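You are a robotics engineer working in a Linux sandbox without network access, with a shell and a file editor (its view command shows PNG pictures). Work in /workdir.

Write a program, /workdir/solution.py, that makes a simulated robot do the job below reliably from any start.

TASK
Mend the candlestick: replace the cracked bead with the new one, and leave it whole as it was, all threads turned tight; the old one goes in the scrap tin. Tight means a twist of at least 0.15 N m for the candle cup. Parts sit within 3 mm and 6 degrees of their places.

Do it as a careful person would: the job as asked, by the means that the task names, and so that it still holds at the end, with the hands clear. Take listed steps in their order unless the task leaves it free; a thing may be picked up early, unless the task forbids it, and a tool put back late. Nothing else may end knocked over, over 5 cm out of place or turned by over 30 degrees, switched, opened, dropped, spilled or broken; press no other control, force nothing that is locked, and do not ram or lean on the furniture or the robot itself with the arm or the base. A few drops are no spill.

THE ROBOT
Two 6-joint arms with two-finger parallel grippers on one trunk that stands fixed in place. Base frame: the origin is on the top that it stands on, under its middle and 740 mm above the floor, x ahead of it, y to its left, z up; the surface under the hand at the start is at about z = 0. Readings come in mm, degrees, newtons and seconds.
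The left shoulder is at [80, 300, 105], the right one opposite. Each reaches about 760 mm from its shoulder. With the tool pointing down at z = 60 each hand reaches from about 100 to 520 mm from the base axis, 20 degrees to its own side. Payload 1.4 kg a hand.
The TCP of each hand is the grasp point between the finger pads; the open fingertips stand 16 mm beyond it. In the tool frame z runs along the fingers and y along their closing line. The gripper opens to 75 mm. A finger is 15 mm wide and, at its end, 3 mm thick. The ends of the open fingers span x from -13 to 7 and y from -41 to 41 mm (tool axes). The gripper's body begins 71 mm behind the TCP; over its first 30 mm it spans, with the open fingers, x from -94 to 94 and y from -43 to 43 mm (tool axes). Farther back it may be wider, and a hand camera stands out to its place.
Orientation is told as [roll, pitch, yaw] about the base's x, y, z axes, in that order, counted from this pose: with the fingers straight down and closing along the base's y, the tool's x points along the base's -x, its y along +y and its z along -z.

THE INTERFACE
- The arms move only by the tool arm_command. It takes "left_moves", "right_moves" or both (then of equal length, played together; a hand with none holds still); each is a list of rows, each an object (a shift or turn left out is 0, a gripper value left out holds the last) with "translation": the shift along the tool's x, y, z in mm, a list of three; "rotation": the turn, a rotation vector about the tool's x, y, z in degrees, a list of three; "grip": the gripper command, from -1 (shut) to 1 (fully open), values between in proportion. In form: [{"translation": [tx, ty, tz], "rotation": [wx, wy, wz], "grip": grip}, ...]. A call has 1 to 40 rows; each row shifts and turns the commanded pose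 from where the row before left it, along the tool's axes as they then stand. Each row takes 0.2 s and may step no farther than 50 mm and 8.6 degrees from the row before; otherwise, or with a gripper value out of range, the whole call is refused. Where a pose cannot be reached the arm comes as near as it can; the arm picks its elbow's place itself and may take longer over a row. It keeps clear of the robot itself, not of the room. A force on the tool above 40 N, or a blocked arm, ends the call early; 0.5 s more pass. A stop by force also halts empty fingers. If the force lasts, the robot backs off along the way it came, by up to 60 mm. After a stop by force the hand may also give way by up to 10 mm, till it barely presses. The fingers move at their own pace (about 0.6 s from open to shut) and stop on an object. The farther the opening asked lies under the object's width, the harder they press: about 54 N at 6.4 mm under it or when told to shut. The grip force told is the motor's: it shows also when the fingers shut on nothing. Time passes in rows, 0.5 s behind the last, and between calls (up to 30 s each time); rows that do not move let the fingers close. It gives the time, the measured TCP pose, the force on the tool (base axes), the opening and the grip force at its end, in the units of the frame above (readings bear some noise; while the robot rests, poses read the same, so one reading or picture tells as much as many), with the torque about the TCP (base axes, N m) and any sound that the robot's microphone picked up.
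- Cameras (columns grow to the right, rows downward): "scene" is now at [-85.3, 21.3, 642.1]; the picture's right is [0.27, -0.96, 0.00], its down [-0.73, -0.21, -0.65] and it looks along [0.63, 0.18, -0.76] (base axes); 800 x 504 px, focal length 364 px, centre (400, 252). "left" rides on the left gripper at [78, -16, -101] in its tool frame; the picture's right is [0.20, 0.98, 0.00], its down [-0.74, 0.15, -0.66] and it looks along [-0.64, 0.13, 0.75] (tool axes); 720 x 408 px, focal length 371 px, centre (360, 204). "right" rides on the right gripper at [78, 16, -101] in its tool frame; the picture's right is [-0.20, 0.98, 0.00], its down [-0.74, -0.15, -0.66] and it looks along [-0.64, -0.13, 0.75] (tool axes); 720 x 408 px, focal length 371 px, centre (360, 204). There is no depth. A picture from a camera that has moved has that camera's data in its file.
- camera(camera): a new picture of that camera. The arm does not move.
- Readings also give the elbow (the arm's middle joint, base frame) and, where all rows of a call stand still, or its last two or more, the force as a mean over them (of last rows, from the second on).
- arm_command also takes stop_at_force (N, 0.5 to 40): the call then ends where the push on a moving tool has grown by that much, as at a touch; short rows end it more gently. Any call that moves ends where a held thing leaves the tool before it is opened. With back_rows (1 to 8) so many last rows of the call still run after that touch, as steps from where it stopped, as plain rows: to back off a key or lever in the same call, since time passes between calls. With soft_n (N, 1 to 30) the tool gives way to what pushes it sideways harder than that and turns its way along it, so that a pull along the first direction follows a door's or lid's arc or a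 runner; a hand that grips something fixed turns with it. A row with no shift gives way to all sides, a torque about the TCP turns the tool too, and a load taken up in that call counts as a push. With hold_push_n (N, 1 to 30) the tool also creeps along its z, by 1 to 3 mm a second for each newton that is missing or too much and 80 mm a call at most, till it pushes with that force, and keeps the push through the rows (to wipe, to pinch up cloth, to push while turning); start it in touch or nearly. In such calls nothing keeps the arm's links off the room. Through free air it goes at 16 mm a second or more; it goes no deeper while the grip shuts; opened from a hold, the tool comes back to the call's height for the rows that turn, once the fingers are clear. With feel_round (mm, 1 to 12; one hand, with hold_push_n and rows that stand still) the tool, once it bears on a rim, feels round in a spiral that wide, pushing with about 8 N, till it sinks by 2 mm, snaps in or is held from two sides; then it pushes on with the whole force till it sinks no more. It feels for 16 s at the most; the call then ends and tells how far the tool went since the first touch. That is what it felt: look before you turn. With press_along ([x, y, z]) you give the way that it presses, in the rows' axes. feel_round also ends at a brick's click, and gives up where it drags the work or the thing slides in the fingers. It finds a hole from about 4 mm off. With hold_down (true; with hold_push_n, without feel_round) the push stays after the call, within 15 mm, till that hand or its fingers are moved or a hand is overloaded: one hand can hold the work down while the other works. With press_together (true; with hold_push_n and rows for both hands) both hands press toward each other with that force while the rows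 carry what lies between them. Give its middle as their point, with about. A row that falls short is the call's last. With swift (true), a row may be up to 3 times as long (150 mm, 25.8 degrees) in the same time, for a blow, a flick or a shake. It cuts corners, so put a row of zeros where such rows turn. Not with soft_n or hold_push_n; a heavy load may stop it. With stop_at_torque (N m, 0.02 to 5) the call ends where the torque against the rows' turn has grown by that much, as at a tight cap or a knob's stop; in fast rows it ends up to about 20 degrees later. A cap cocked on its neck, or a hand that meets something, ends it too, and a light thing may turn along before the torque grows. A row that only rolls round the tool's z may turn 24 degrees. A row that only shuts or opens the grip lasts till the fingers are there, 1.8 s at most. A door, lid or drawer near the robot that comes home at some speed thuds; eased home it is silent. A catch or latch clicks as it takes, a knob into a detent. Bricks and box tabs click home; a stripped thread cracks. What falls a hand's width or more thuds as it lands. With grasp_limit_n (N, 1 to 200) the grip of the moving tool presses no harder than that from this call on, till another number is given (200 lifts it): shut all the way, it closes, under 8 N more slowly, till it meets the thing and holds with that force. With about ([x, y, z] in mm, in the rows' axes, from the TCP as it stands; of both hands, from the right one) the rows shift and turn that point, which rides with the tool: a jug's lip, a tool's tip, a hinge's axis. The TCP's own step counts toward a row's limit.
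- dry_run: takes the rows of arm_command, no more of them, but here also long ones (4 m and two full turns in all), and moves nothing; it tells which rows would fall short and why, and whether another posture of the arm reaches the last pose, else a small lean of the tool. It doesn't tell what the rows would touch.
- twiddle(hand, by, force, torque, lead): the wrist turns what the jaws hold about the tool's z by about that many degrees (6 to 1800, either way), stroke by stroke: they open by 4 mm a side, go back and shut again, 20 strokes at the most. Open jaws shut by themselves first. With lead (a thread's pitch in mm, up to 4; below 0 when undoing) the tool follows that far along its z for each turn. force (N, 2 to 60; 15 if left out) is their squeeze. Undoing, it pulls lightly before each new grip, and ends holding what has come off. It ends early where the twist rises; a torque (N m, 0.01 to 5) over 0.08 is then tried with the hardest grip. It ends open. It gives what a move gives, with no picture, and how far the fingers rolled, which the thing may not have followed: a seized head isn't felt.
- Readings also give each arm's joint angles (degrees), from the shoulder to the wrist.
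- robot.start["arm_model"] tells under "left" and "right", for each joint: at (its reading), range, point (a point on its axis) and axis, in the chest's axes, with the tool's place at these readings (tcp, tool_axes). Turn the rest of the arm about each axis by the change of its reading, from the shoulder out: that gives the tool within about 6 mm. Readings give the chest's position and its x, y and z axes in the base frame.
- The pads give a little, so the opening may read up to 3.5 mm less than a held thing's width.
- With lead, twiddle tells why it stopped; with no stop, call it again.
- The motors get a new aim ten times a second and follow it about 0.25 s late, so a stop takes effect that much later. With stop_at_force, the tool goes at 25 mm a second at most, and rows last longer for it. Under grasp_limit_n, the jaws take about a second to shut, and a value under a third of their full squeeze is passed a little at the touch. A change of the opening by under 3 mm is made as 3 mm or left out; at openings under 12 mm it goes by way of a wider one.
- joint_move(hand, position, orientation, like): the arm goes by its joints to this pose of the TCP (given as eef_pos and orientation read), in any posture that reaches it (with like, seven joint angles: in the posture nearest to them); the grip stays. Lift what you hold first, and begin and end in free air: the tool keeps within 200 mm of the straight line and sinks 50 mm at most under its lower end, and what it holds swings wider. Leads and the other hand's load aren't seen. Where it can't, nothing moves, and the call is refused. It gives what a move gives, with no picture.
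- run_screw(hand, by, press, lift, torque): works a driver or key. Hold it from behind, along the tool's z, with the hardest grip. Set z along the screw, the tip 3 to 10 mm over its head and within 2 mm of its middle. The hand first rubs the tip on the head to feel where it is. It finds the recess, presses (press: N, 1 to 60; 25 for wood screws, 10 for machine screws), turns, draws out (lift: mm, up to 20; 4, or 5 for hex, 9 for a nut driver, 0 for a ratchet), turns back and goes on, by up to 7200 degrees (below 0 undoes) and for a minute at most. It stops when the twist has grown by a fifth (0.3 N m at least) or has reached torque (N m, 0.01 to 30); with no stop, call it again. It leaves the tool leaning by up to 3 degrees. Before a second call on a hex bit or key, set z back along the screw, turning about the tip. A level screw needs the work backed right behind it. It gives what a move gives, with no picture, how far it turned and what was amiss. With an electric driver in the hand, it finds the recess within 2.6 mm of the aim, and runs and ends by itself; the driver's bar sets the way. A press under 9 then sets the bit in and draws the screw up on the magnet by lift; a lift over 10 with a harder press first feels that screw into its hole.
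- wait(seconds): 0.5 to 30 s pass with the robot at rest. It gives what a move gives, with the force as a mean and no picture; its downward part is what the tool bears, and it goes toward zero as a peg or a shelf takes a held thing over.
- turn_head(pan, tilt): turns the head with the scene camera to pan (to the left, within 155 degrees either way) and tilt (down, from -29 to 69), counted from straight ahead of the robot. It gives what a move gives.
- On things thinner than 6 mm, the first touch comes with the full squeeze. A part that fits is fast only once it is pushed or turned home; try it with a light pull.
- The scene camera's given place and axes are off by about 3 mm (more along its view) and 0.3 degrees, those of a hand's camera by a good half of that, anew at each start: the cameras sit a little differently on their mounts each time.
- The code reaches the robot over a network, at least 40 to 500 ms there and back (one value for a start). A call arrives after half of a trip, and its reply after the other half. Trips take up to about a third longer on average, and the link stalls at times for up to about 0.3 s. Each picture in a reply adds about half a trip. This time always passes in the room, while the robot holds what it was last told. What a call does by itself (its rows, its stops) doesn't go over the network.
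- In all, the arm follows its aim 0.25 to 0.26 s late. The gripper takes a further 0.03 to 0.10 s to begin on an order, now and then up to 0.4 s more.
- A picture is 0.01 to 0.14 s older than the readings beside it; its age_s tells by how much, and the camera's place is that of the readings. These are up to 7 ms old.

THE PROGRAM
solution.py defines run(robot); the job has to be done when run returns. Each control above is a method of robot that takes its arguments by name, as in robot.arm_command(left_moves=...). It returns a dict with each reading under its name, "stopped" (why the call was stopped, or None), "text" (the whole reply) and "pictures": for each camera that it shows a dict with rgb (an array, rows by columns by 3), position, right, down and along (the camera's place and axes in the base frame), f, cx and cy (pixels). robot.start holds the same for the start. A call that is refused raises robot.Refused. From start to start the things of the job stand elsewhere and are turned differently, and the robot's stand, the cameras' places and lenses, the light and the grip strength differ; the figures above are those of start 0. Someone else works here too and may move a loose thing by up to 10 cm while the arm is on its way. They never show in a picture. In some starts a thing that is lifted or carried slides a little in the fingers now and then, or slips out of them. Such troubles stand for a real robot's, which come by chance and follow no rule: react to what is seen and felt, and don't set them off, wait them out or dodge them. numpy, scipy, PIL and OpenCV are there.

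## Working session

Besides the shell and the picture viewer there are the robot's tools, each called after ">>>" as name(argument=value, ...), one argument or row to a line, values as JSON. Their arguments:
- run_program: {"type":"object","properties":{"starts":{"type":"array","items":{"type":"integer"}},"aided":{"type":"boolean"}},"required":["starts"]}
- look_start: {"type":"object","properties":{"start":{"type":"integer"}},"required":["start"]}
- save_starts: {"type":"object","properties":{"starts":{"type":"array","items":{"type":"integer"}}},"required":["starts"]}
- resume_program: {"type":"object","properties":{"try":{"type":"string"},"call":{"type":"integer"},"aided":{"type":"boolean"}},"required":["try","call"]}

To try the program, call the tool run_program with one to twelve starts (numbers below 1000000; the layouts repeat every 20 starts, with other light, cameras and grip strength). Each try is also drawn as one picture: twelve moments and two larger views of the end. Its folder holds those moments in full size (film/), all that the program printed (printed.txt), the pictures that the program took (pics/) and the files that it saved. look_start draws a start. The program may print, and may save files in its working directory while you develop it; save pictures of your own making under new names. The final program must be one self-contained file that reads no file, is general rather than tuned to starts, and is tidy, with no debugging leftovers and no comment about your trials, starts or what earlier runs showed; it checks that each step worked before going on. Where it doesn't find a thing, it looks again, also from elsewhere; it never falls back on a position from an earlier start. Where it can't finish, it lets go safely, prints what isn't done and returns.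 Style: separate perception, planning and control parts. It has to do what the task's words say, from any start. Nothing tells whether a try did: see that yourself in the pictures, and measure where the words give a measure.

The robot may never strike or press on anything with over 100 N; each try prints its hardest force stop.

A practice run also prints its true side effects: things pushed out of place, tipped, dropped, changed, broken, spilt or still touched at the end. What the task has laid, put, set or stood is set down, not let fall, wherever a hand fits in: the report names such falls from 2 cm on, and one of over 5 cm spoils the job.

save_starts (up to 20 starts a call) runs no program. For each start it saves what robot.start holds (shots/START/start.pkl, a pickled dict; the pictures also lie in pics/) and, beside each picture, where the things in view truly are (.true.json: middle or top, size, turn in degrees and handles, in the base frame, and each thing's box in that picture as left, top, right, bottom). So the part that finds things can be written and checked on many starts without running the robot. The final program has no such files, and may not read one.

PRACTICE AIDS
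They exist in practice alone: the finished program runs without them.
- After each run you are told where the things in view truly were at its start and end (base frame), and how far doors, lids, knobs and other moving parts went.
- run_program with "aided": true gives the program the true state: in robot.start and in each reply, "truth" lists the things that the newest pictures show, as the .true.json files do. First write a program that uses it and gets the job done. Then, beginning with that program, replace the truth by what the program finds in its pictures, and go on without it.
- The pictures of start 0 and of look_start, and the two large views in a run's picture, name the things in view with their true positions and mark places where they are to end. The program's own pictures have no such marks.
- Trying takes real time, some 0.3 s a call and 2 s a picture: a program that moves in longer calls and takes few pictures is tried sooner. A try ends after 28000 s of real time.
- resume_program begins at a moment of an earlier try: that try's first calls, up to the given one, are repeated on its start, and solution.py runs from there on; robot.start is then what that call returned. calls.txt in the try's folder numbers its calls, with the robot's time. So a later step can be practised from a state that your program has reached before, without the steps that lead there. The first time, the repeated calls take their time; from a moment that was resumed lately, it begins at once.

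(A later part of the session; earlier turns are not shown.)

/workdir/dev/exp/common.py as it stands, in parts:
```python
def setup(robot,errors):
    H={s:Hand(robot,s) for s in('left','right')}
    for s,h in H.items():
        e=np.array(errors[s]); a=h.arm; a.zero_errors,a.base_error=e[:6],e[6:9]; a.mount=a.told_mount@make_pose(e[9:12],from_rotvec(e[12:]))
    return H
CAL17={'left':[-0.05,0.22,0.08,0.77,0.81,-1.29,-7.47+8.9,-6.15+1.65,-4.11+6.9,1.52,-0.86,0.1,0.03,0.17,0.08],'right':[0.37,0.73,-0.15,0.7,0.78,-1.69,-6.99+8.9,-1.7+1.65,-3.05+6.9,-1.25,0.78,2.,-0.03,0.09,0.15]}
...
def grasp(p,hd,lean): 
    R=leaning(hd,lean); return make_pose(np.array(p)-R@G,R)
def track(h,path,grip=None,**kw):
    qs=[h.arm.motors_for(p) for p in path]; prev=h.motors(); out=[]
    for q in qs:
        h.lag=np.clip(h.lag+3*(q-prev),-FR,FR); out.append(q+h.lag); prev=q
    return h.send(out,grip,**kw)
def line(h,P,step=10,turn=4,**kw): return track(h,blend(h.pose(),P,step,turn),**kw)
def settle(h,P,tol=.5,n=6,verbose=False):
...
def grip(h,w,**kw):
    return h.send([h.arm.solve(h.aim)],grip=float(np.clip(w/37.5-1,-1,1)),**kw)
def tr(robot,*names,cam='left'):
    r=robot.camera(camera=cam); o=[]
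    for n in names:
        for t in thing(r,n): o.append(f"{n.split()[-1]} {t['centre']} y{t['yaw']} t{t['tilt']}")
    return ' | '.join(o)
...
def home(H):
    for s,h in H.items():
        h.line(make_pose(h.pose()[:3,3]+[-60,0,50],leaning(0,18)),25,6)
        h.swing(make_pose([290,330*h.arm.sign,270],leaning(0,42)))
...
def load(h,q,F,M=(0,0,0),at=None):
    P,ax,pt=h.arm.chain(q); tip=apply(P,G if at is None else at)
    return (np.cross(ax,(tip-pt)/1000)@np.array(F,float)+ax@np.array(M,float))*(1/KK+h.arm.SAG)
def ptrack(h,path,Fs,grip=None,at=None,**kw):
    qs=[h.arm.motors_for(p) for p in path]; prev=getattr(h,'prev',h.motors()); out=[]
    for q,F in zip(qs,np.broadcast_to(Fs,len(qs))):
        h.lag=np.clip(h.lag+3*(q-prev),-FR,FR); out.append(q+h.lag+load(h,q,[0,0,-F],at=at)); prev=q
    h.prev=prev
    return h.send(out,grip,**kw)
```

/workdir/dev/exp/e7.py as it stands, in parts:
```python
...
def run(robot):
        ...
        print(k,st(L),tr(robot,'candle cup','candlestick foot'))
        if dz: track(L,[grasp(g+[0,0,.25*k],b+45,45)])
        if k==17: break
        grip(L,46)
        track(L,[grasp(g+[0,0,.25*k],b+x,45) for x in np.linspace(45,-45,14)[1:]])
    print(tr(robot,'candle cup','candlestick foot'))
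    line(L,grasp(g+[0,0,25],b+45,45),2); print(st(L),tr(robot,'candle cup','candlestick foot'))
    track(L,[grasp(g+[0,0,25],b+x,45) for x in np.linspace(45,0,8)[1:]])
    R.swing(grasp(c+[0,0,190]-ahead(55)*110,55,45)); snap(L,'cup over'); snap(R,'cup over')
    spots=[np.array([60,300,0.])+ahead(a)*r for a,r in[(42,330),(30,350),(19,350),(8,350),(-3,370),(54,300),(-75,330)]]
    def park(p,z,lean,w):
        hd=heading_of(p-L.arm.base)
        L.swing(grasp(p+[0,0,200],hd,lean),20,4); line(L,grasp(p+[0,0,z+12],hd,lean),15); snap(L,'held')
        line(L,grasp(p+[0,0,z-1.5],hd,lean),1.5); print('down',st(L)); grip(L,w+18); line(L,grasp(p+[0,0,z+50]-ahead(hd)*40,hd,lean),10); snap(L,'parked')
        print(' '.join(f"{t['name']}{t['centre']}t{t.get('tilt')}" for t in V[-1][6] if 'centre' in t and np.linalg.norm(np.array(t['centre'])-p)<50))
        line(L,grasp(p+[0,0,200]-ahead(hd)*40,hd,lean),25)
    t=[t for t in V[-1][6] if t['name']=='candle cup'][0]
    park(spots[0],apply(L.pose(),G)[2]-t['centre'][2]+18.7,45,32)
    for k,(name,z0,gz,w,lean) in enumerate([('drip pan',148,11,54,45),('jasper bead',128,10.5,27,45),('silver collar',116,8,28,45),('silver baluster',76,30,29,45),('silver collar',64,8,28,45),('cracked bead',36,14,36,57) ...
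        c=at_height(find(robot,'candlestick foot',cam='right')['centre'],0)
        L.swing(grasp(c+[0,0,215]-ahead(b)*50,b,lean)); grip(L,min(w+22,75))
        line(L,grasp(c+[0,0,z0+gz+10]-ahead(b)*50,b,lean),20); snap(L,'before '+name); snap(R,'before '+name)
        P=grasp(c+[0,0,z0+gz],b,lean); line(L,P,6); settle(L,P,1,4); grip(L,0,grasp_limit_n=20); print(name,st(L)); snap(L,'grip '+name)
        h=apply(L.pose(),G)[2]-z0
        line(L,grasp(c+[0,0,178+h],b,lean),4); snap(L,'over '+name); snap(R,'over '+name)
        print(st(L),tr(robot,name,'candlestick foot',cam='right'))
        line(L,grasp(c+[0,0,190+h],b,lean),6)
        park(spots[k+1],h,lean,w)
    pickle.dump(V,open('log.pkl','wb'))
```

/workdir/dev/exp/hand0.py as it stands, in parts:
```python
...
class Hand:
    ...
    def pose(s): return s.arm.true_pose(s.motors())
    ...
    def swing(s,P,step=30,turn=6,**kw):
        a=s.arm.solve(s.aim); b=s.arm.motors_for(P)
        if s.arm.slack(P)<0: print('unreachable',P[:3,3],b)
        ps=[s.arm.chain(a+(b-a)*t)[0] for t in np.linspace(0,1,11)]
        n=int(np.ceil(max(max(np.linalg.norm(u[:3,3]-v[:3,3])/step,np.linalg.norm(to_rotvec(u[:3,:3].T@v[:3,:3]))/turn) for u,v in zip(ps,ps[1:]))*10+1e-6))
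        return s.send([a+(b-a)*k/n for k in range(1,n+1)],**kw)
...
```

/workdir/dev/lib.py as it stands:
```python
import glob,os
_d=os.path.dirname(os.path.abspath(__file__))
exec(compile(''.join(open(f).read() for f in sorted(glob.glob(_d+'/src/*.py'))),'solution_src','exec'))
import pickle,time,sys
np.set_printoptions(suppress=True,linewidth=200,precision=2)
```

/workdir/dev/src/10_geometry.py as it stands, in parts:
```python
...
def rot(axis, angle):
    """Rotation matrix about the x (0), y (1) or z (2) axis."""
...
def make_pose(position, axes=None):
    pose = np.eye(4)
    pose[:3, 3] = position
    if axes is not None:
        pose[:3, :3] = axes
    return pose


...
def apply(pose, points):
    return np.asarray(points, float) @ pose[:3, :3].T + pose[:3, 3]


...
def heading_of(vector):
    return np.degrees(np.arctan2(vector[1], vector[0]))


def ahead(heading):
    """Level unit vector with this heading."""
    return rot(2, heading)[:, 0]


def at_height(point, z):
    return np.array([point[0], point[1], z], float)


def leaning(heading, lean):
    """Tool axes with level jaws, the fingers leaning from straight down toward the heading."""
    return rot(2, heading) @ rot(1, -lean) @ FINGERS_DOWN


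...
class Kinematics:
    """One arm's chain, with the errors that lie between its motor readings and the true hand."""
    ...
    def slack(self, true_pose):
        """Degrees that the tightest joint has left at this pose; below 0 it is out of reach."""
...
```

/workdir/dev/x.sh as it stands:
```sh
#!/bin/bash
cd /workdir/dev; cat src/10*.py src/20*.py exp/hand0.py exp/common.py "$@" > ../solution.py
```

View /tmp/a.png

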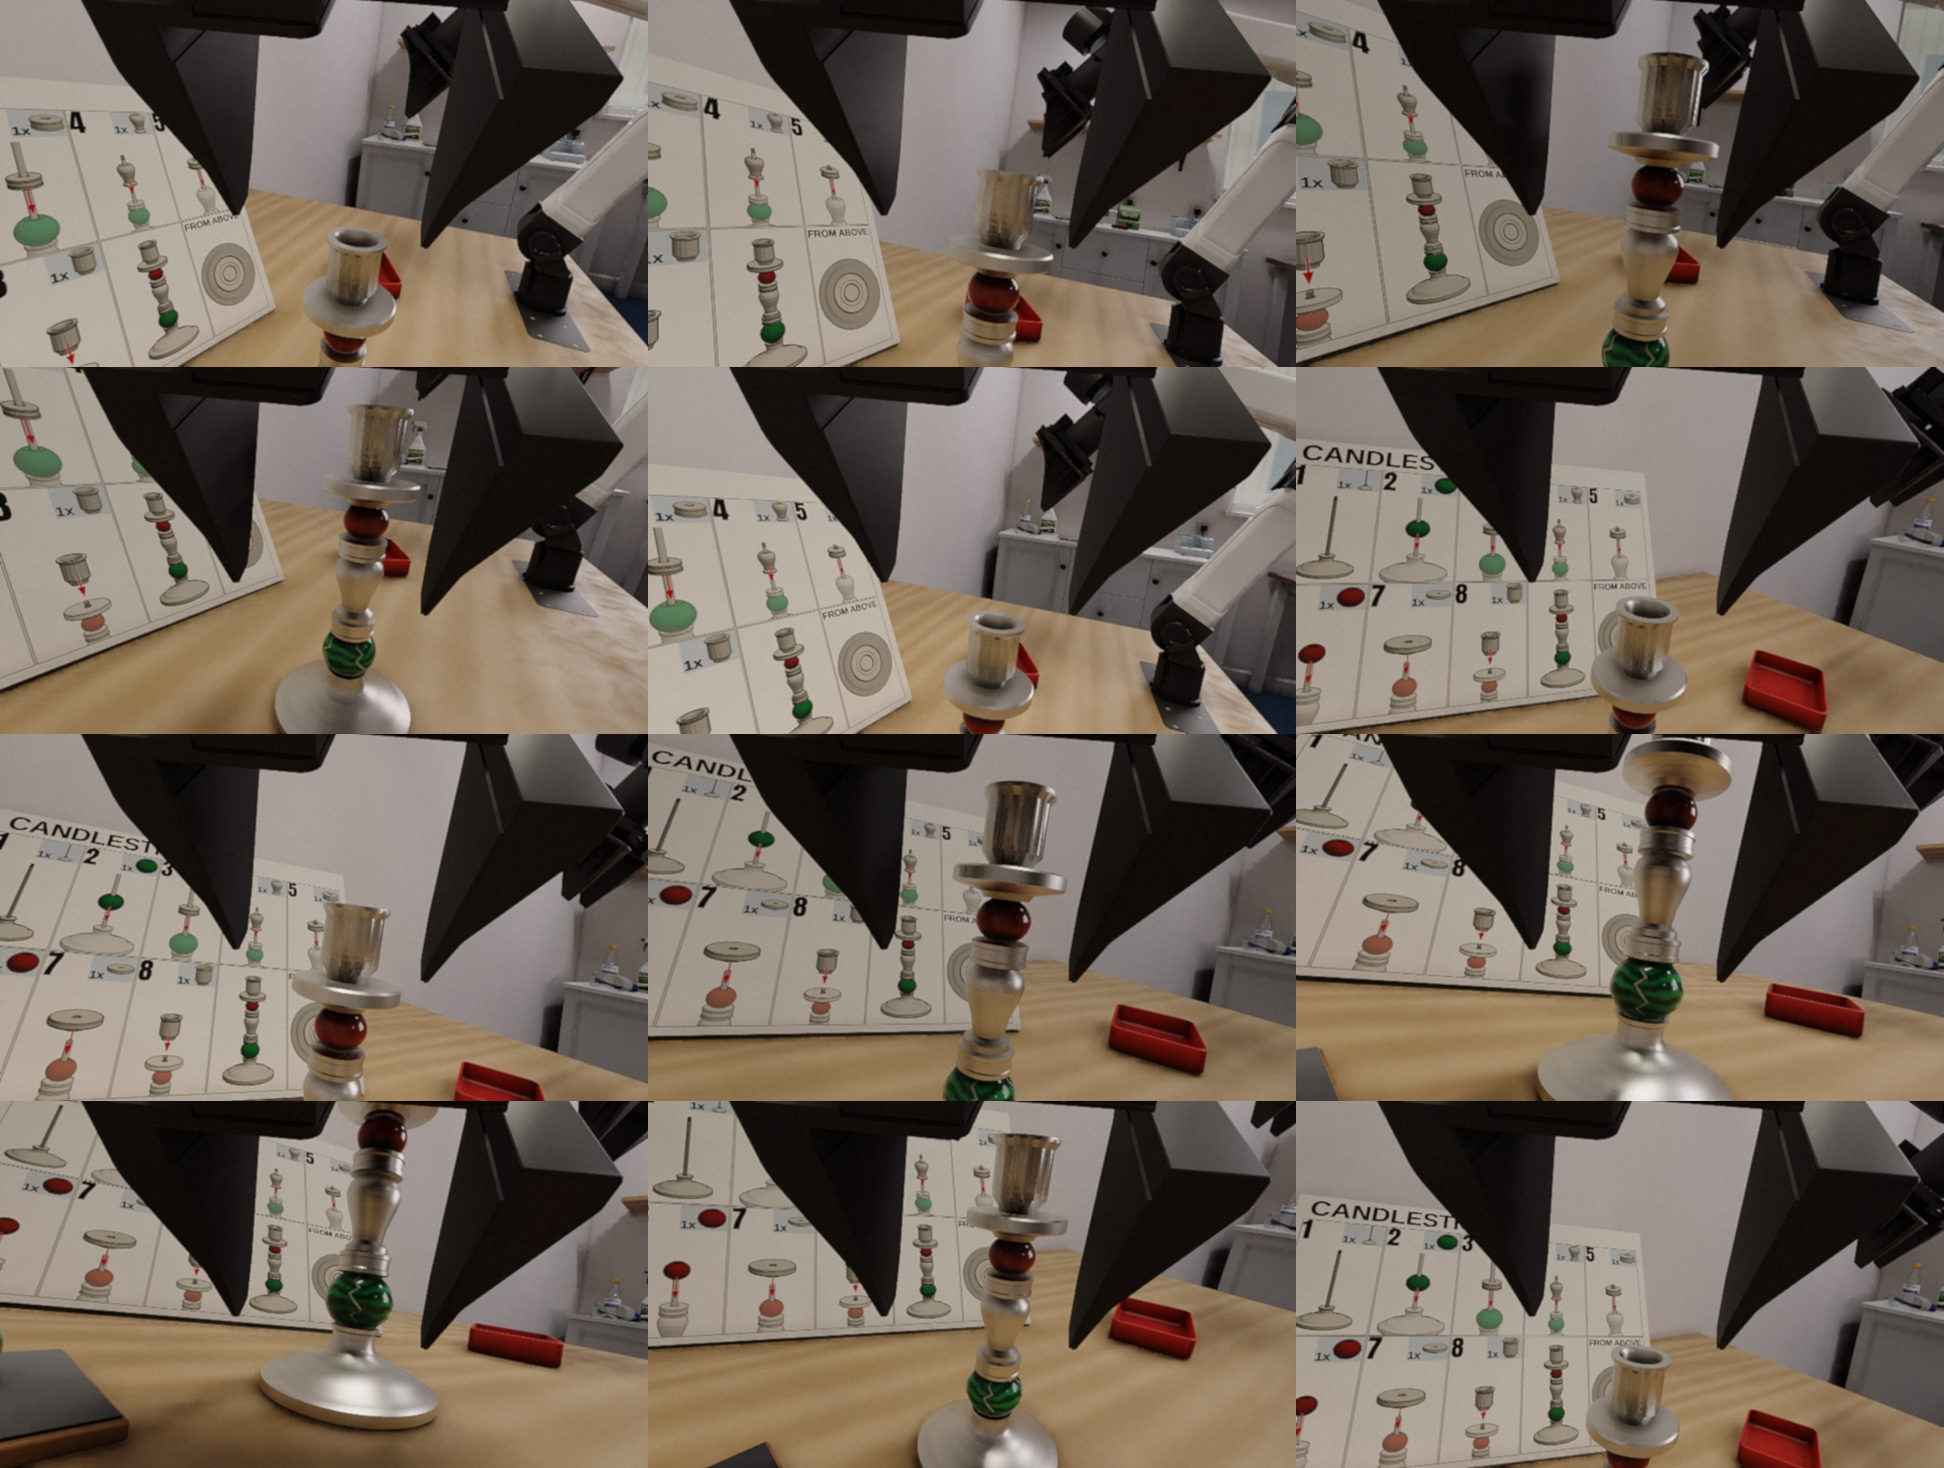

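```bash
cd /workdir/dev; cat > t8.py <<'EOF'
from lib import *
import json,glob
LAY=[]
for s in range(20):
    d={}
    for f in glob.glob(f'../shots/{s}/pics/*.true.json'):
        j=json.load(open(f)); j=j if isinstance(j,list) else j.get('things',j)
        for t in j:
            if 'centre' in t: d[t['name']]=t
    LAY.append(d)
if __name__=='__main__':
  st=pickle.load(open('../shots/17/start.pkl','rb')); K=Kinematics('right',st); print(K.limits)
  for s,d in enumerate(LAY):
    if 'candlestick foot' not in d: print(s,d.keys()); continue
    c=at_height(d['candlestick foot']['centre'],0); b=heading_of(c-K.base); o=[]
    for roll in(90,-90):
      for dh in(-20,0,20,40):
        R=leaning(b+dh,55)@rot(2,roll); tip=c-ahead(b+dh)*24+[0,0,18]
        o.append(round(K.slack(make_pose(tip-R@[0,0,16],R))))
    print(s,c,round(b),o,[ (d[n]['centre'][:2],d[n]['yaw']) for n in('scrap tin','black bead pad','candlestick leaflet') if n in d])
EOF
python t8.py
```

```text
[[-148.  173.]
 [ -88.  118.]
 [   2.  175.]
 [ -88.   88.]
 [   2.  178.]
 [-118.  118.]]
0 [310. 150.   0.] 61 [14, 32, 50, 43, 50, 32, 14, -9] [([304.0, -136.0], -80.0), ([328.0, 350.0], -95.0), ([611.0, 62.0], -85.0)]
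1 [226. -52.   0.] 56 [-2, -1, 12, 31, 12, -1, -2, -29] [([285.0, -207.0], -70.0), ([277.0, 211.0], -92.0), ([518.0, -7.0], -80.0)]
2 [193. 152.   0.] 74 [14, 33, 45, 42, 45, 33, 14, -10] [([332.0, -65.0], -66.0), ([256.0, 341.0], -85.0), ([553.0, 174.0], -98.0)]
3 [127. 107.   0.] 81 [13, 21, 32, 40, 32, 21, 13, -14] [([204.0, -48.0], -117.0), ([199.0, 367.0], -92.0), ([470.0, 174.0], -104.0)]
4 [243.  39.   0.] 62 [13, 15, 26, 39, 26, 15, 13, -16] [([316.0, -184.0], -67.0), ([297.0, 199.0], -73.0), ([587.0, 88.0], -91.0)]
5 [313. 192.   0.] 63 [14, 32, 49, 44, 49, 32, 14, -8] [([259.0, -103.0], -100.0), ([313.0, 305.0], -107.0), ([540.0, 163.0], -82.0)]
6 [342. 126.   0.] 56 [14, 32, 50, 43, 50, 32, 14, -9] [([330.0, -94.0], -66.0), ([332.0, 270.0], -97.0), ([579.0, 89.0], -102.0)]
7 [318. 116.   0.] 58 [14, 33, 49, 42, 49, 33, 14, -10] [([263.0, -79.0], -75.0), ([332.0, 298.0], -101.0), ([562.0, 90.0], -86.0)]
8 [206. 147.   0.] 72 [14, 33, 44, 42, 44, 33, 14, -10] [([313.0, -186.0], -104.0), ([332.0, 226.0], -84.0), ([603.0, 23.0], -89.0)]
9 [168.  94.   0.] 75 [13, 20, 31, 40, 31, 20, 13, -14] [([332.0, -237.0], -96.0), ([294.0, 138.0], -79.0), ([564.0, -68.0], -75.0)]
10 [179.  68.   0.] 72 [13, 15, 26, 39, 26, 15, 13, -16] [([263.0, -135.0], -59.0), ([237.0, 334.0], -88.0), ([522.0, 2.0], -80.0)]
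11 [202.  73.   0.] 69 [13, 18, 29, 39, 29, 18, 13, -15] [([323.0, -113.0], -98.0), ([275.0, 310.0], -90.0), ([534.0, 188.0], -81.0)]
12 [235.  59.   0.] 64 [13, 18, 29, 39, 29, 18, 13, -15] [([223.0, -110.0], -93.0), ([205.0, 332.0], -91.0), ([495.0, 72.0], -94.0)]
13 [342. 137.   0.] 57 [14, 32, 50, 43, 50, 32, 14, -8] [([266.0, -119.0], -99.0), ([274.0, 251.0], -79.0), ([543.0, 103.0], -81.0)]
14 [294. 161.   0.] 63 [14, 32, 50, 43, 50, 32, 14, -9] [([277.0, -188.0], -95.0), ([255.0, 282.0], -82.0), ([522.0, -37.0], -96.0)]
15 [179.   0.   0.] 68 [2, 3, 15, 34, 15, 3, 2, -24] [([313.0, -180.0], -76.0), ([299.0, 230.0], -93.0), ([597.0, 31.0], -99.0)]
16 [384. 106.   0.] 51 [14, 32, 50, 43, 50, 32, 14, -9] [([317.0, -98.0], -97.0), ([304.0, 286.0], -90.0), ([594.0, 30.0], -98.0)]
17 [280.  71.   0.] 59 [14, 25, 36, 41, 36, 25, 14, -12] [([322.0, -234.0], -65.0), ([303.0, 229.0], -80.0), ([566.0, 67.0], -108.0)]
18 [390.  93.   0.] 50 [14, 32, 50, 43, 50, 32, 14, -9] [([313.0, -137.0], -94.0), ([296.0, 288.0], -82.0), ([597.0, 101.0], -99.0)]
19 [322.  50.   0.] 53 [14, 26, 37, 41, 37, 26, 14, -12] [([197.0, -137.0], -116.0), ([232.0, 313.0], -91.0), ([511.0, 117.0], -88.0)]
```

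```bash
cd /workdir/dev; cat > exp/e10.py <<'EOF'
def run(robot):
    H=setup(robot,CAL17); L,R=H['left'],H['right']; home(H)
    global G; G=np.array([0,0,0.])
    c=np.array([280,71,0.]); b=heading_of(c-L.arm.base)
    hr=heading_of(c-R.arm.base)+30; RR=leaning(hr,50)@rot(2,90); T=np.array([0,0,16.])
    tip=lambda r,z: make_pose(c-ahead(hr)*r+[0,0,z]-RR@T,RR)
    R.swing(tip(80,120),grip=-1); line(R,tip(40,50)); line(R,tip(24,28),4); settle(R,tip(24,28),1,3); robot.camera(camera='right')
    def rep(tag): print(tag,st(L),'R',apply(R.pose(),T).round(1),R.reply['right_wrist_force'],tr(robot,'candle cup','candlestick foot',cam='scene'))
    ptrack(R,[tip(24,z) for z in(25,22,20,19)],0,at=T); rep('touch')
    for F in(6,12,18): ptrack(R,[tip(24,19)]*4,np.linspace(F-6,F,4),at=T); rep('press')
    L.swing(grasp(c+[0,0,240]-ahead(b)*50,b+40,45))
    g=c+[0,0,195]; a=b+45
    line(L,grasp(g-ahead(a)*40,a,45)); line(L,grasp(g,a,45),5); settle(L,grasp(g,a,45),1,3)
    robot.camera(camera='left')
    r=grip(L,0); rep('grip'); F=3
    for k in range(18):
        ptrack(L,[grasp(g,a-x,45) for x in (2.5,5,5,5)],F); a-=5; R.reply=L.reply; rep(f'  {a-b:.0f}')
    for k in range(18):
        ptrack(L,[grasp(g,a+x,45) for x in (2.5,5,5,5)],F); a+=5; R.reply=L.reply; rep(f'  back {a-b:.0f}')
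    grip(L,60)
EOF
./x.sh exp/e10.py
```

```text
(no output)
```

>>> run_program(
  starts=[17],
  aided=true,
)

```text
start 17: the program ran to its end; ended at 116 s after 98 calls; force stops 0; side effects: stick foot is still touched; picture: runs/016_start17/film.png
truly, at the start (base frame, mm): candlestick foot middle [280.0, 71.0, 85.0], turned -61.0 degrees; new bead middle [303.0, 229.0, 22.0], turned -80.0 degrees; silver collar middle [280.0, 71.0, 70.0], turned -61.0 degrees; silver baluster middle [280.0, 71.0, 96.0], turned -61.0 degrees; silver collar middle [280.0, 71.0, 122.0], turned -61.0 degrees; drip pan middle [280.0, 71.0, 155.0], turned -61.0 degrees; candle cup middle [280.0, 71.0, 180.0], turned -61.0 degrees; cracked bead middle [280.0, 71.0, 50.0], turned -61.0 degrees; stick tin top [322.0, -234.0, 4.0], turned -65.0 degrees; scrap tin middle [322.0, -234.0, 14.0], turned -65.0 degrees; black bead pad middle [303.0, 229.0, 4.0], turned -80.0 degrees; candlestick leaflet middle [566.0, 67.0, 133.0], turned -108.0 degrees
truly, at the end (base frame, mm): candlestick foot middle [273.0, 76.0, 85.0], turned -54.0 degrees; new bead middle [303.0, 229.0, 22.0], turned -80.0 degrees; silver collar middle [273.0, 76.0, 70.0], turned -54.0 degrees; silver baluster middle [273.0, 76.0, 96.0], turned -54.0 degrees; silver collar middle [273.0, 76.0, 122.0], turned -54.0 degrees; jasper bead middle [273.0, 76.0, 138.0], turned -54.0 degrees; drip pan middle [273.0, 76.0, 155.0], turned -54.0 degrees; candle cup middle [273.0, 76.0, 180.0], turned -48.0 degrees; cracked bead middle [273.0, 76.0, 50.0], turned -54.0 degrees; stick tin top [322.0, -234.0, 4.0], turned -65.0 degrees; black bead pad middle [303.0, 229.0, 4.0], turned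 -80.0 degrees; scrap tin middle [322.0, -234.0, 14.0], turned -65.0 degrees; candlestick leaflet middle [566.0, 67.0, 133.0], turned -108.0 degrees
6.0, 180.0] y-114.0 t0 | foot [277.0, 76.0, 85.0] y-63.0 t0
  back -15 t88.6 G[276.8  72.4 193.3] w31.3 f58.0 F[-0.9, 0.4, 3.4] T-0.22  R [274.4  43.5  12. ] [-0.1, 0.0, 18.5] cup [275.0, 76.0, 180.0] y-109.0 t0 | foot [275.0, 76.0, 85.0] y-59.0 t0
  back -10 t90.9 G[276.   72.7 193.3] w31.3 f58.1 F[0.4, 0.3, 4.2] T-0.3  R [274.5  43.3  11.9] [-1.2, -0.5, 19.3] cup [273.0, 76.0, 180.0] y-105.0 t0 | foot [273.0, 76.0, 85.0] y-55.0 t0
  back -5 t93.1 G[275.8  72.4 193.3] w31.3 f57.2 F[-0.3, 1.5, 4.8] T-0.41  R [274.6  43.3  11.9] [0.0, -2.0, 19.8] cup [273.0, 76.0, 180.0] y-100.0 t0 | foot [273.0, 76.0, 85.0] y-55.0 t0
  back 0 t95.2 G[276.1  72.8 193.3] w31.3 f57.7 F[-0.8, -0.4, 4.9] T-0.21  R [274.6  43.3  11.9] [-0.5, -0.7, 20.1] cup [273.0, 76.0, 180.0] y-94.0 t0 | foot [273.0, 76.0, 85.0] y-55.0 t0
  back 5 t97.4 G[276.4  73.1 193.3] w31.3 f58.2 F[0.9, -0.6, 3.6] T-0.15  R [274.7  43.3  11.9] [-0.4, 1.0, 19.4] cup [273.0, 76.0, 180.0] y-89.0 t0 | foot [273.0, 76.0, 85.0] y-55.0 t0
  back 10 t99.5 G[276.9  73.6 193.2] w31.3 f57.4 F[-0.6, 0.3, 2.2] T-0.12  R [274.8  43.3  11.9] [0.1, 1.1, 20.1] cup [273.0, 76.0, 180.0] y-84.0 t0 | foot [273.0, 76.0, 85.0] y-55.0 t0
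  back 15 t101.7 G[277.1  73.9 193.2] w31.3 f58.7 F[-1.2, 1.7, 2.1] T-0.1  R [274.8  43.3  11.9] [0.3, -0.3, 19.4] cup [273.0, 76.0, 180.0] y-79.0 t0 | foot [273.0, 76.0, 85.0] y-54.0 t0
  back 20 t103.9 G[276.9  73.7 193.2] w31.3 f57.8 F[-0.9, 1.2, 1.7] T-0.09  R [274.8  43.3  11.9] [-1.1, -0.4, 19.2] cup [273.0, 76.0, 180.0] y-74.0 t0 | foot [273.0, 76.0, 85.0] y-54.0 t0
  back 25 t106.0 G[276.9  74.1 193.3] w31.3 f57.4 F[-1.1, 2.2, 2.3] T-0.1  R [274.9  43.3  11.8] [-0.4, 0.0, 18.8] cup [273.0, 76.0, 180.0] y-69.0 t0 | foot [273.0, 76.0, 85.0] y-54.0 t0
  back 30 t108.1 G[277.   74.3 193.4] w31.3 f58.1 F[-0.7, 1.7, 1.8] T-0.08  R [274.9  43.3  11.8] [-0.3, -0.3, 20.7] cup [273.0, 76.0, 180.0] y-63.0 t0 | foot [273.0, 76.0, 85.0] y-54.0 t0
  back 35 t110.3 G[277.   74.6 193.4] w31.3 f57.9 F[-0.5, 2.4, 1.9] T-0.05  R [274.9  43.3  11.8] [0.4, 0.5, 18.9] cup [273.0, 76.0, 180.0] y-58.0 t0 | foot [273.0, 76.0, 85.0] y-54.0 t0
  back 40 t112.5 G[276.5  74.4 193.4] w31.3 f58.2 F[-0.2, 1.3, 1.5] T-0.03  R [274.8  43.3  11.8] [0.1, 0.0, 18.8] cup [273.0, 76.0, 180.0] y-53.0 t0 | foot [273.0, 76.0, 85.0] y-54.0 t0
  back 45 t114.6 G[276.6  74.7 193.4] w31.3 f58.7 F[-0.7, 1.8, 1.5] T-0.04  R [274.8  43.3  11.8] [-1.1, -0.1, 20.9] cup [273.0, 76.0, 180.0] y-48.0 t0 | foot [273.0, 76.0, 85.0] y-54.0 t0
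```

```bash
cd /workdir; cat runs/016_start17/printed.txt | cut -c1-220 | head -28
```

```text
touch t3.4 G[291.7 330.2 268. ] w75.0 f0.2 F[0.4, -1.4, -0.9] T0.0  R [278.1  46.8  20.1] [0.1, -0.5, 0.6] cup [280.0, 71.0, 180.0] y-61.0 t0 | foot [280.0, 71.0, 85.0] y-61.0 t0
press t3.4 G[291.7 330.2 268. ] w75.0 f0.2 F[0.4, -1.4, -0.9] T0.0  R [278.4  46.1  17.5] [1.9, -0.4, 7.6] cup [280.0, 71.0, 180.0] y-61.0 t0 | foot [280.0, 71.0, 85.0] y-61.0 t0
press t3.4 G[291.7 330.2 268. ] w75.0 f0.2 F[0.4, -1.4, -0.9] T0.0  R [277.3  45.   15.6] [0.7, -0.3, 13.3] cup [280.0, 71.0, 180.0] y-61.0 t0 | foot [280.0, 71.0, 85.0] y-61.0 t0
press t3.4 G[291.7 330.2 268. ] w75.0 f0.2 F[0.4, -1.4, -0.9] T0.0  R [276.3  43.1  13. ] [-1.1, -1.9, 20.2] cup [280.0, 71.0, 180.0] y-61.0 t0 | foot [280.0, 71.0, 85.0] y-61.0 t0
grip t37.0 G[280.9  70.8 194.9] w32.5 f58.0 F[0.0, -0.1, -0.2] T0.04  R [276.3  43.1  13. ] [-1.1, -1.9, 20.2] cup [280.0, 72.0, 180.0] y-61.0 t0 | foot [280.0, 72.0, 85.0] y-61.0 t0
  40 t39.1 G[281.2  71.6 194.5] w32.5 f57.8 F[-0.4, -1.5, 4.1] T0.06  R [276.1  42.8  12.8] [-1.1, -0.8, 20.0] cup [280.0, 72.0, 180.0] y-66.0 t0 | foot [280.0, 72.0, 85.0] y-61.0 t0
  35 t41.3 G[281.1  71.5 194.5] w32.5 f58.0 F[-0.6, -1.6, 3.7] T0.07  R [276.1  42.8  12.8] [-1.6, -1.0, 20.1] cup [280.0, 72.0, 180.0] y-70.0 t0 | foot [280.0, 72.0, 85.0] y-61.0 t0
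  30 t43.4 G[280.9  71.4 194.3] w32.5 f58.1 F[0.2, -0.5, 3.3] T0.09  R [276.1  42.9  12.8] [-0.5, -1.9, 19.9] cup [280.0, 72.0, 180.0] y-75.0 t0 | foot [280.0, 72.0, 85.0] y-61.0 t0
  25 t45.6 G[281.   71.3 194.3] w32.5 f58.0 F[0.1, -2.5, 3.6] T0.12  R [276.1  42.9  12.8] [-1.1, -0.7, 20.4] cup [280.0, 72.0, 180.0] y-80.0 t0 | foot [280.0, 72.0, 85.0] y-61.0 t0
  20 t47.7 G[281.1  71.3 194.2] w32.5 f57.7 F[0.4, -1.3, 4.5] T0.11  R [276.1  42.9  12.8] [0.7, -0.5, 20.3] cup [280.0, 72.0, 180.0] y-85.0 t0 | foot [280.0, 72.0, 85.0] y-61.0 t0
  15 t49.9 G[281.1  71.4 194.1] w32.5 f58.1 F[-0.3, -0.8, 4.4] T0.15  R [276.1  42.9  12.9] [0.3, -0.7, 20.5] cup [280.0, 72.0, 180.0] y-90.0 t0 | foot [280.0, 72.0, 85.0] y-61.0 t0
  10 t52.0 G[281.2  71.4 194.1] w32.5 f58.2 F[-0.2, -1.7, 5.1] T0.15  R [276.1  42.9  12.9] [-0.5, -0.4, 19.9] cup [280.0, 72.0, 180.0] y-95.0 t0 | foot [280.0, 72.0, 85.0] y-61.0 t0
  5 t54.1 G[281.1  71.2 194. ] w32.5 f57.5 F[-0.1, -1.7, 2.7] T0.22  R [276.1  43.   12.9] [-1.3, -1.6, 20.8] cup [280.0, 72.0, 180.0] y-99.0 t0 | foot [280.0, 72.0, 85.0] y-61.0 t0
  0 t56.3 G[281.   71.  194.1] w32.4 f58.1 F[0.7, -0.7, 4.5] T0.27  R [276.1  43.   12.9] [0.7, -0.9, 19.9] cup [280.0, 72.0, 180.0] y-103.0 t0 | foot [281.0, 72.0, 85.0] y-62.0 t0
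  -5 t58.4 G[282.   70.2 193.7] w32.1 f58.1 F[-0.5, -1.1, 1.9] T0.17  R [276.1  43.   12.9] [-1.3, -0.3, 20.2] cup [280.0, 72.0, 180.0] y-104.0 t0 | foot [281.0, 72.0, 85.0] y-62.0 t0
  -10 t60.6 G[282.8  69.2 193.7] w31.7 f58.5 F[0.1, -1.9, -0.4] T0.19  R [276.1  43.   12.9] [-0.3, -0.3, 20.4] cup [280.0, 72.0, 180.0] y-104.0 t0 | foot [281.0, 72.0, 85.0] y-62.0 t0
  -15 t62.8 G[283.   68.6 193.7] w31.5 f57.9 F[-0.6, -0.8, 1.0] T0.23  R [276.1  43.2  12.9] [-0.7, -0.9, 19.5] cup [280.0, 72.0, 180.0] y-105.0 t0 | foot [280.0, 72.0, 85.0] y-62.0 t0
  -20 t65.0 G[282.5  68.4 193.7] w31.5 f57.4 F[-0.4, -1.0, 2.2] T0.3  R [276.1  43.2  12.9] [-0.5, -0.1, 19.1] cup [280.0, 72.0, 180.0] y-109.0 t0 | foot [280.0, 72.0, 85.0] y-62.0 t0
  -25 t67.2 G[282.9  68.6 193.6] w31.5 f57.8 F[-0.9, -1.8, -0.3] T0.26  R [276.   43.3  12.9] [-0.3, -0.1, 19.3] cup [281.0, 72.0, 180.0] y-114.0 t0 | foot [281.0, 72.0, 85.0] y-64.0 t0
  -30 t69.3 G[283.4  69.1 193.6] w31.5 f57.8 F[-0.4, -0.6, 1.8] T0.3  R [275.5  43.4  12.9] [-0.5, -0.6, 19.0] cup [282.0, 73.0, 180.0] y-118.0 t0 | foot [282.0, 73.0, 85.0] y-67.0 t0
  -35 t71.5 G[284.3  69.7 193.7] w31.5 f58.0 F[0.5, -1.2, 1.8] T0.31  R [275.1  43.4  12.8] [-0.1, -0.7, 18.6] cup [283.0, 73.0, 180.0] y-123.0 t0 | foot [283.0, 73.0, 85.0] y-72.0 t0
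  -40 t73.7 G[285.2  70.7 193.6] w31.5 f58.4 F[-0.1, -1.0, 0.6] T0.34  R [274.7  43.7  12.9] [-1.3, -0.1, 19.5] cup [284.0, 74.0, 180.0] y-128.0 t0 | foot [284.0, 74.0, 85.0] y-76.0 t0
  -45 t75.8 G[286.   70.9 193.6] w31.5 f58.3 F[-0.9, -1.9, 0.9] T0.38  R [274.2  43.7  12.8] [-1.2, 0.1, 20.1] cup [285.0, 74.0, 180.0] y-132.0 t0 | foot [285.0, 74.0, 85.0] y-80.0 t0
  back -40 t78.0 G[284.1  70.1 193.7] w31.3 f57.4 F[3.2, -1.2, 2.5] T-0.17  R [274.2  43.9  12.6] [0.0, -0.2, 18.6] cup [284.0, 75.0, 180.0] y-130.0 t0 | foot [284.0, 75.0, 85.0] y-78.0 t0
  back -35 t80.1 G[282.7  70.6 193.5] w31.3 f57.7 F[2.7, -0.8, 3.6] T-0.13  R [274.2  43.9  12.5] [-0.2, 0.7, 19.0] cup [283.0, 76.0, 180.0] y-127.0 t0 | foot [283.0, 76.0, 85.0] y-74.0 t0
  back -30 t82.2 G[281.6  71.2 193.3] w31.3 f58.1 F[1.4, 0.7, 3.4] T-0.21  R [274.2  43.9  12.4] [-0.3, 1.3, 18.3] cup [281.0, 76.0, 180.0] y-122.0 t0 | foot [281.0, 76.0, 85.0] y-71.0 t0
  back -25 t84.4 G[280.   71.6 193.4] w31.3 f57.9 F[0.0, 1.3, 3.5] T-0.27  R [274.4  44.   12.2] [-0.8, 0.2, 19.6] cup [279.0, 76.0, 180.0] y-118.0 t0 | foot [279.0, 76.0, 85.0] y-67.0 t0
  back -20 t86.5 G[278.5  72.2 193.3] w31.3 f58.5 F[0.7, -0.9, 4.2] T-0.25  R [274.4  43.9  12.1] [-0.7, 1.3, 17.4] cup [277.0, 76.0, 180.0] y-114.0 t0 | foot [277.0, 76.0, 85.0] y-63.0 t0
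```

```bash
cd /workdir/dev; python - <<'EOF'
s=open('exp/e7.py').read()
i=s.index("    L.swing(grasp(c+[0,0,240]"); j=s.index("    R.swing(grasp(c+[0,0,190]")
s=s[:i]+'''    global G; G=np.array([0,0,0.])
    hr=heading_of(c-R.arm.base)+30; RR=leaning(hr,50)@rot(2,90); T=np.array([0,0,16.])
    tip=lambda r,z: make_pose(c-ahead(hr)*r+[0,0,z]-RR@T,RR)
    R.swing(tip(80,120),grip=-1); line(R,tip(40,50)); line(R,tip(24,28),4); settle(R,tip(24,28),1,3)
    ptrack(R,[tip(24,z) for z in(25,22,20,19)],0,at=T); ptrack(R,[tip(24,19)]*6,np.linspace(0,14,6),at=T)
    L.swing(grasp(c+[0,0,240]-ahead(b)*50,b-45,45))
    g=c+[0,0,194]
    line(L,grasp(g-ahead(b-45)*40,b-45,45)); line(L,grasp(g,b-45,45),5)
    for k in range(18):
        r=grip(L,0,grasp_limit_n=30)
        track(L,[grasp(g+[0,0,.25*k],b+x,45) for x in np.linspace(-45,45,14)[1:]])
        print(k,st(L),tr(robot,'candle cup','candlestick foot',cam='scene'))
        if k==17: break
        grip(L,50)
        track(L,[grasp(g+[0,0,.25*k],b+x,45) for x in np.linspace(45,-45,14)[1:]])
    line(L,grasp(g+[0,0,25],b+45,45),2); print(st(L),tr(robot,'candle cup','candlestick foot'))
    print(robot.dry_run(left_moves=[{'translation':[0,0,30]},{'translation':[0,-60,60]},{'translation':[0,0,400]}]))
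    track(L,[grasp(g+[0,0,25],b+x,45) for x in np.linspace(45,0,8)[1:]])
    ptrack(R,[tip(24,19)]*6,np.linspace(14,0,6),at=T); line(R,tip(80,100)); grip(R,75)
'''+s[j:]
s=s.replace("    park(spots[0],apply(L.pose(),G)[2]-t['centre'][2]+18.7,45,32)","    park(spots[0],apply(L.pose(),G)[2]-t['centre'][2]+18.7,45,32); G=np.array([0,0,6.])")
s=s.replace("P=grasp(c+[0,0,z0+gz],b,lean);","P=grasp(c+[0,0,z0+gz],b,lean);").replace("(42,330),(30,350),(19,350),(8,350),(-3,370),(54,300)","(50,300),(38,300),(26,300),(14,300),(3,340),(62,300)")
s=s.replace("        print(st(L),tr(robot,name,'candlestick foot',cam='right'))","        print(st(L),tr(robot,name,'candlestick foot',cam='right')); pickle.dump(V,open('log.pkl','wb')); assert L.reply['left_grip_width']>10 and abs(L.reply['left_wrist_force'][2])<5")
open('exp/e7.py','w').write(s)
EOF
./x.sh exp/e7.py
```

```text
(no output)
```

>>> run_program(
  starts=[17],
  aided=true,
)

```text
start 17: the program crashed; ended at 489 s after 257 calls; force stops 0; side effects: stick worn is still touched; picture: runs/017_start17/film.png
truly, at the start (base frame, mm): candlestick foot middle [280.0, 71.0, 85.0], turned -61.0 degrees; new bead middle [303.0, 229.0, 22.0], turned -80.0 degrees; silver collar middle [280.0, 71.0, 70.0], turned -61.0 degrees; silver baluster middle [280.0, 71.0, 96.0], turned -61.0 degrees; silver collar middle [280.0, 71.0, 122.0], turned -61.0 degrees; drip pan middle [280.0, 71.0, 155.0], turned -61.0 degrees; candle cup middle [280.0, 71.0, 180.0], turned -61.0 degrees; cracked bead middle [280.0, 71.0, 50.0], turned -61.0 degrees; stick tin top [322.0, -234.0, 4.0], turned -65.0 degrees; scrap tin middle [322.0, -234.0, 14.0], turned -65.0 degrees; black bead pad middle [303.0, 229.0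, 4.0], turned -80.0 degrees; candlestick leaflet middle [566.0, 67.0, 133.0], turned -108.0 degrees
truly, at the end (base frame, mm): candlestick foot middle [281.0, 84.0, 85.0], turned -62.0 degrees; new bead middle [303.0, 229.0, 22.0], turned -80.0 degrees; silver collar middle [212.0, 579.0, 6.0], turned 47.0 degrees; silver baluster middle [406.0, 326.0, 20.0], turned -11.0 degrees; silver collar middle [360.0, 382.0, 6.0], turned -1.0 degrees; jasper bead middle [338.0, 440.0, 10.0], turned 11.0 degrees; drip pan middle [306.0, 493.0, 7.0], turned 23.0 degrees; cracked bead middle [203.0, 32.0, 186.0], turned -56.0 degrees; stick tin top [322.0, -234.0, 4.0], turned -65.0 degrees; black bead pad middle [303.0, 229.0, 4.0], turned -80.0 degrees; scrap tin middle [322.0, -234.0, 14.0], turned -65.0 degrees; candlestick leaflet middle [566.0, 67.0, 133.0], turned -108.0 degrees
8 F[-0.9, 0.7, -3.2] T0.03  collar [281.0, 74.0, 70.0] y-61.0 t0 | collar [281.0, 80.0, 181.0] y-61.0 t1 | foot [281.0, 74.0, 85.0] y-61.0 t0
down t366.5 G[357.1 379.9  10.2] w26.5 f17.4 F[-0.8, -0.5, 2.9] T-0.05 
silver collar[360.0, 382.0, 6.0]t0
silver baluster t387.0 G[280.5  73.3 106.4] w27.9 f16.5 F[-2.0, 0.9, 0.0] T0.01 
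t393.7 G[282.8  80.2 205.1] w27.9 f16.6 F[0.9, 0.5, -1.1] T0.0  baluster [283.0, 81.0, 195.0] y-61.0 t1 | foot [281.0, 75.0, 85.0] y-61.0 t0
down t406.9 G[401.1 324.2  28.5] w27.9 f16.9 F[-0.4, 1.1, 0.6] T-0.02 
silver baluster[406.0, 326.0, 20.0]t0
silver collar t428.1 G[281.2  73.4  72.7] w26.5 f16.7 F[-1.6, 2.0, -0.4] T-0.02 
t435.3 G[282.9  81.1 186.3] w26.5 f16.8 F[-0.7, 1.0, -1.6] T-0.01  collar [281.0, 83.0, 184.0] y-61.0 t0 | collar [360.0, 382.0, 6.0] y-1.0 t0 | foot [282.0, 76.0, 85.0] y-61.0 t0
down t451.5 G[207.2 577.7  13.2] w26.5 f17.1 F[-0.9, -0.6, 3.6] T-0.02 
silver collar[212.0, 579.0, 6.0]t0
cracked bead t474.2 G[283.1  74.   52.9] w35.1 f17.2 F[-0.6, 0.7, 0.3] T-0.01 
t482.8 G[282.   84.2 190. ] w35.1 f16.6 F[-0.7, 1.0, -2.4] T0.01  bead [280.0, 88.0, 187.0] y-46.0 t1 | foot [281.0, 84.0, 85.0] y-62.0 t0
Traceback (most recent call last):
  File "solution.py", line 585, in run
    park(spots[k+1],h,lean,w)
    ~~~~^^^^^^^^^^^^^^^^^^^^^
  File "solution.py", line 570, in park
    L.swing(grasp(p+[0,0,200],hd,lean),20,4); line(L,grasp(p+[0,0,z+12],hd,lean),15); snap(L,'held')
                                              ~~~~^^^^^^^^^^^^^^^^^^^^^^^^^^^^^^^^^^
  File "solution.py", line 502, in line
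    def line(h,P,step=10,turn=4,**kw): return track(h,blend(h.pose(),P,step,turn),**kw)
                                              ~~~~~^^^^^^^^^^^^^^^^^^^^^^^^^^^^^^^^^^^^
  File "solution.py", line 501, in track
    return h.send(out,grip,**kw)
           ~~~~~~^^^^^^^^^^^^^^^
  File "solution.py", line 449, in send
    s.reply=s.robot.arm_command(**{s.side+'_moves':rows[i:i+40]},**kw)
            ~~~~~~~~~~~~~~~~~~~^^^^^^^^^^^^^^^^^^^^^^^^^^^^^^^^^^^^^^^
Refused: row 1 steps farther than a row can; nothing moved
```

```bash
cd /workdir; cat runs/017_start17/printed.txt | cut -c1-900 | head -34
```

```text
0 t37.4 G[281.1  70.1 194.8] w32.6 f27.3 F[0.5, 1.7, -1.2] T-0.06  cup [280.0, 71.0, 180.0] y28.0 t0 | foot [280.0, 71.0, 85.0] y-61.0 t0
1 t48.0 G[281.3  70.5 194.9] w32.8 f28.0 F[-0.3, 1.8, 0.0] T-0.04  cup [280.0, 72.0, 180.0] y117.0 t0 | foot [280.0, 72.0, 85.0] y-61.0 t0
2 t58.6 G[279.3  70.5 194.3] w32.8 f27.8 F[0.1, 1.8, 0.0] T-0.04  cup [280.0, 72.0, 181.0] y-153.0 t0 | foot [280.0, 72.0, 85.0] y-61.0 t0
3 t69.1 G[279.7  71.2 195.6] w32.9 f27.2 F[-0.5, 0.3, -0.8] T-0.05  cup [280.0, 72.0, 181.0] y-65.0 t0 | foot [280.0, 72.0, 85.0] y-61.0 t0
4 t79.6 G[280.   71.  195.4] w32.8 f27.2 F[-0.6, 0.3, 0.4] T-0.07  cup [280.0, 72.0, 181.0] y26.0 t0 | foot [280.0, 72.0, 85.0] y-61.0 t0
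5 t90.1 G[279.5  71.2 195.3] w32.8 f27.6 F[-0.3, 0.6, 0.6] T-0.06  cup [281.0, 72.0, 181.0] y115.0 t0 | foot [281.0, 72.0, 85.0] y-61.0 t0
6 t100.6 G[279.2  71.6 196.2] w32.8 f27.2 F[-0.7, 2.4, 0.1] T-0.03  cup [281.0, 72.0, 182.0] y-157.0 t0 | foot [281.0, 72.0, 85.0] y-61.0 t0
7 t111.0 G[278.3  71.4 196.3] w32.8 f26.5 F[-0.9, -0.7, -0.2] T-0.12  cup [281.0, 72.0, 182.0] y-70.0 t0 | foot [281.0, 72.0, 85.0] y-61.0 t0
8 t121.7 G[279.   71.5 197.7] w32.4 f26.0 F[-1.7, 3.1, 0.5] T-0.04  cup [281.0, 72.0, 182.0] y16.0 t0 | foot [281.0, 72.0, 85.0] y-61.0 t0
9 t132.2 G[278.8  72.1 197.8] w32.4 f28.7 F[-2.7, 2.5, -0.7] T-0.04  cup [281.0, 72.0, 182.0] y103.0 t0 | foot [281.0, 72.0, 85.0] y-61.0 t0
10 t142.7 G[278.7  71.9 198. ] w32.4 f28.1 F[-1.6, 1.2, -0.7] T-0.07  cup [281.0, 72.0, 183.0] y-168.0 t0 | foot [281.0, 72.0, 85.0] y-61.0 t0
11 t153.2 G[278.7  72.2 197.4] w32.4 f27.8 F[-1.4, 2.5, -0.3] T-0.07  cup [281.0, 72.0, 183.0] y-79.0 t0 | foot [281.0, 72.0, 85.0] y-61.0 t0
12 t163.8 G[278.5  72.3 197.5] w32.4 f26.9 F[-0.6, 2.7, 0.0] T-0.08  cup [281.0, 72.0, 183.0] y11.0 t0 | foot [281.0, 72.0, 85.0] y-61.0 t0
13 t174.4 G[277.5  72.6 197.7] w32.4 f27.2 F[-1.5, 0.3, 0.1] T-0.07  cup [281.0, 72.0, 183.0] y100.0 t0 | foot [281.0, 72.0, 85.0] y-61.0 t0
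14 t184.9 G[277.8  72.7 198. ] w32.5 f27.5 F[-3.0, 1.7, 0.0] T-0.07  cup [281.0, 72.0, 184.0] y-170.0 t0 | foot [281.0, 72.0, 85.0] y-61.0 t0
15 t195.8 G[277.3  72.6 198.5] w32.4 f26.6 F[-2.9, 0.5, 0.4] T-0.04  cup [281.0, 72.0, 184.0] y-80.0 t0 | foot [281.0, 72.0, 85.0] y-61.0 t0
16 t206.3 G[278.7  73.8 199.1] w32.5 f27.5 F[-1.5, 0.6, 0.5] T-0.06  cup [282.0, 73.0, 184.0] y10.0 t3 | foot [281.0, 72.0, 85.0] y-61.0 t0
17 t216.8 G[278.5  74.2 199. ] w32.5 f26.9 F[-3.2, 2.3, 0.4] T-0.04  cup [282.0, 73.0, 185.0] y100.0 t5 | foot [281.0, 72.0, 85.0] y-61.0 t0
t220.4 G[282.6  77.2 216.6] w32.4 f27.3 F[-0.2, 2.3, -1.5] T-0.05  cup [288.0, 78.0, 202.0] y102.0 t3 | foot [281.0, 72.0, 85.0] y-61.0 t0
{'stopped': None, 'text': 'every row is in reach', 'every row is in reach': '', 'truth': [{'name': 'candlestick foot', 'centre': [281.0, 72.0, 85.0], 'size': [94.0, 94.0, 170.0], 'yaw': -61.0, 'tilt': 0, 'foot_top_z': [0.0, 170.0]}, {'name': 'new bead', 'centre': [303.0, 229.0, 22.0], 'size': [36.0, 36.0, 28.0], 'yaw': -80.0, 'tilt': 0, 'foot_top_z': [8.0, 36.0]}, {'name': 'silver collar', 'centre': [281.0, 72.0, 70.0], 'size': [28.0, 28.0, 12.0], 'yaw': -61.0, 'tilt': 0, 'foot_top_z': [64.0, 76.0]}, {'name': 'silver baluster', 'centre': [281.0, 72.0, 96.0], 'size': [30.0, 30.0, 40.0], 'yaw': -61.0, 'tilt': 0, 'foot_top_z': [76.0, 116.0]}, {'name': 'silver collar', 'centre': [281.0, 72.0, 122.0], 'size': [28.0, 28.0, 12.0], 'yaw': -61.0, 'tilt': 0, 'foot_top_z': [116.0, 128.0]}, {'name': 'drip pan', 'centre': [281.0, 72.0, 155.0], 'size': [54.0, 54.0, 14.0], 'yaw': -61.0, 'tilt': 0, 'foo
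down t246.3 G[258.6 536.5  33.8] w32.4 f26.2 F[0.3, 1.3, 1.8] T0.0 
candle cup[267.0, 541.0, 19.0]t0
drip pan t266.8 G[282.1  70.7 160.3] w51.7 f16.1 F[-0.2, 1.0, -0.3] T0.0 
t269.8 G[283.5  78.4 186.5] w51.7 f15.9 F[-2.2, 0.2, -2.6] T0.05  pan [282.0, 80.0, 181.0] y-61.0 t1 | foot [281.0, 73.0, 85.0] y-61.0 t0
down t284.8 G[302.  491.9  12.3] w51.7 f16.3 F[0.8, 0.4, 1.2] T-0.02 
drip pan[306.0, 493.0, 7.0]t0
jasper bead t309.4 G[282.3  73.3 143.1] w25.2 f16.6 F[-0.5, -0.4, 0.5] T-0.02 
t313.4 G[283.9  79.2 190.1] w25.2 f16.8 F[-1.7, 0.8, -2.8] T-0.01  bead [284.0, 80.0, 186.0] y-60.0 t1 | foot [281.0, 73.0, 85.0] y-61.0 t0
down t327.8 G[333.4 437.3  13.7] w25.2 f16.4 F[0.3, 0.0, 1.5] T-0.06 
jasper bead[338.0, 440.0, 10.0]t0
silver collar t348.2 G[281.8  72.4 124.7] w26.5 f16.9 F[-1.7, 0.1, 0.3] T0.02 
t352.7 G[281.9  78.9 184. ] w26.5 f16.8 F[-0.9, 0.7, -3.2] T0.03  collar [281.0, 74.0, 70.0] y-61.0 t0 | collar [281.0, 80.0, 181.0] y-61.0 t1 | foot [281.0, 74.0, 85.0] y-61.0 t0
down t366.5 G[357.1 379.9  10.2] w26.5 f17.4 F[-0.8, -0.5, 2.9] T-0.05 
silver collar[360.0, 382.0, 6.0]t0
```

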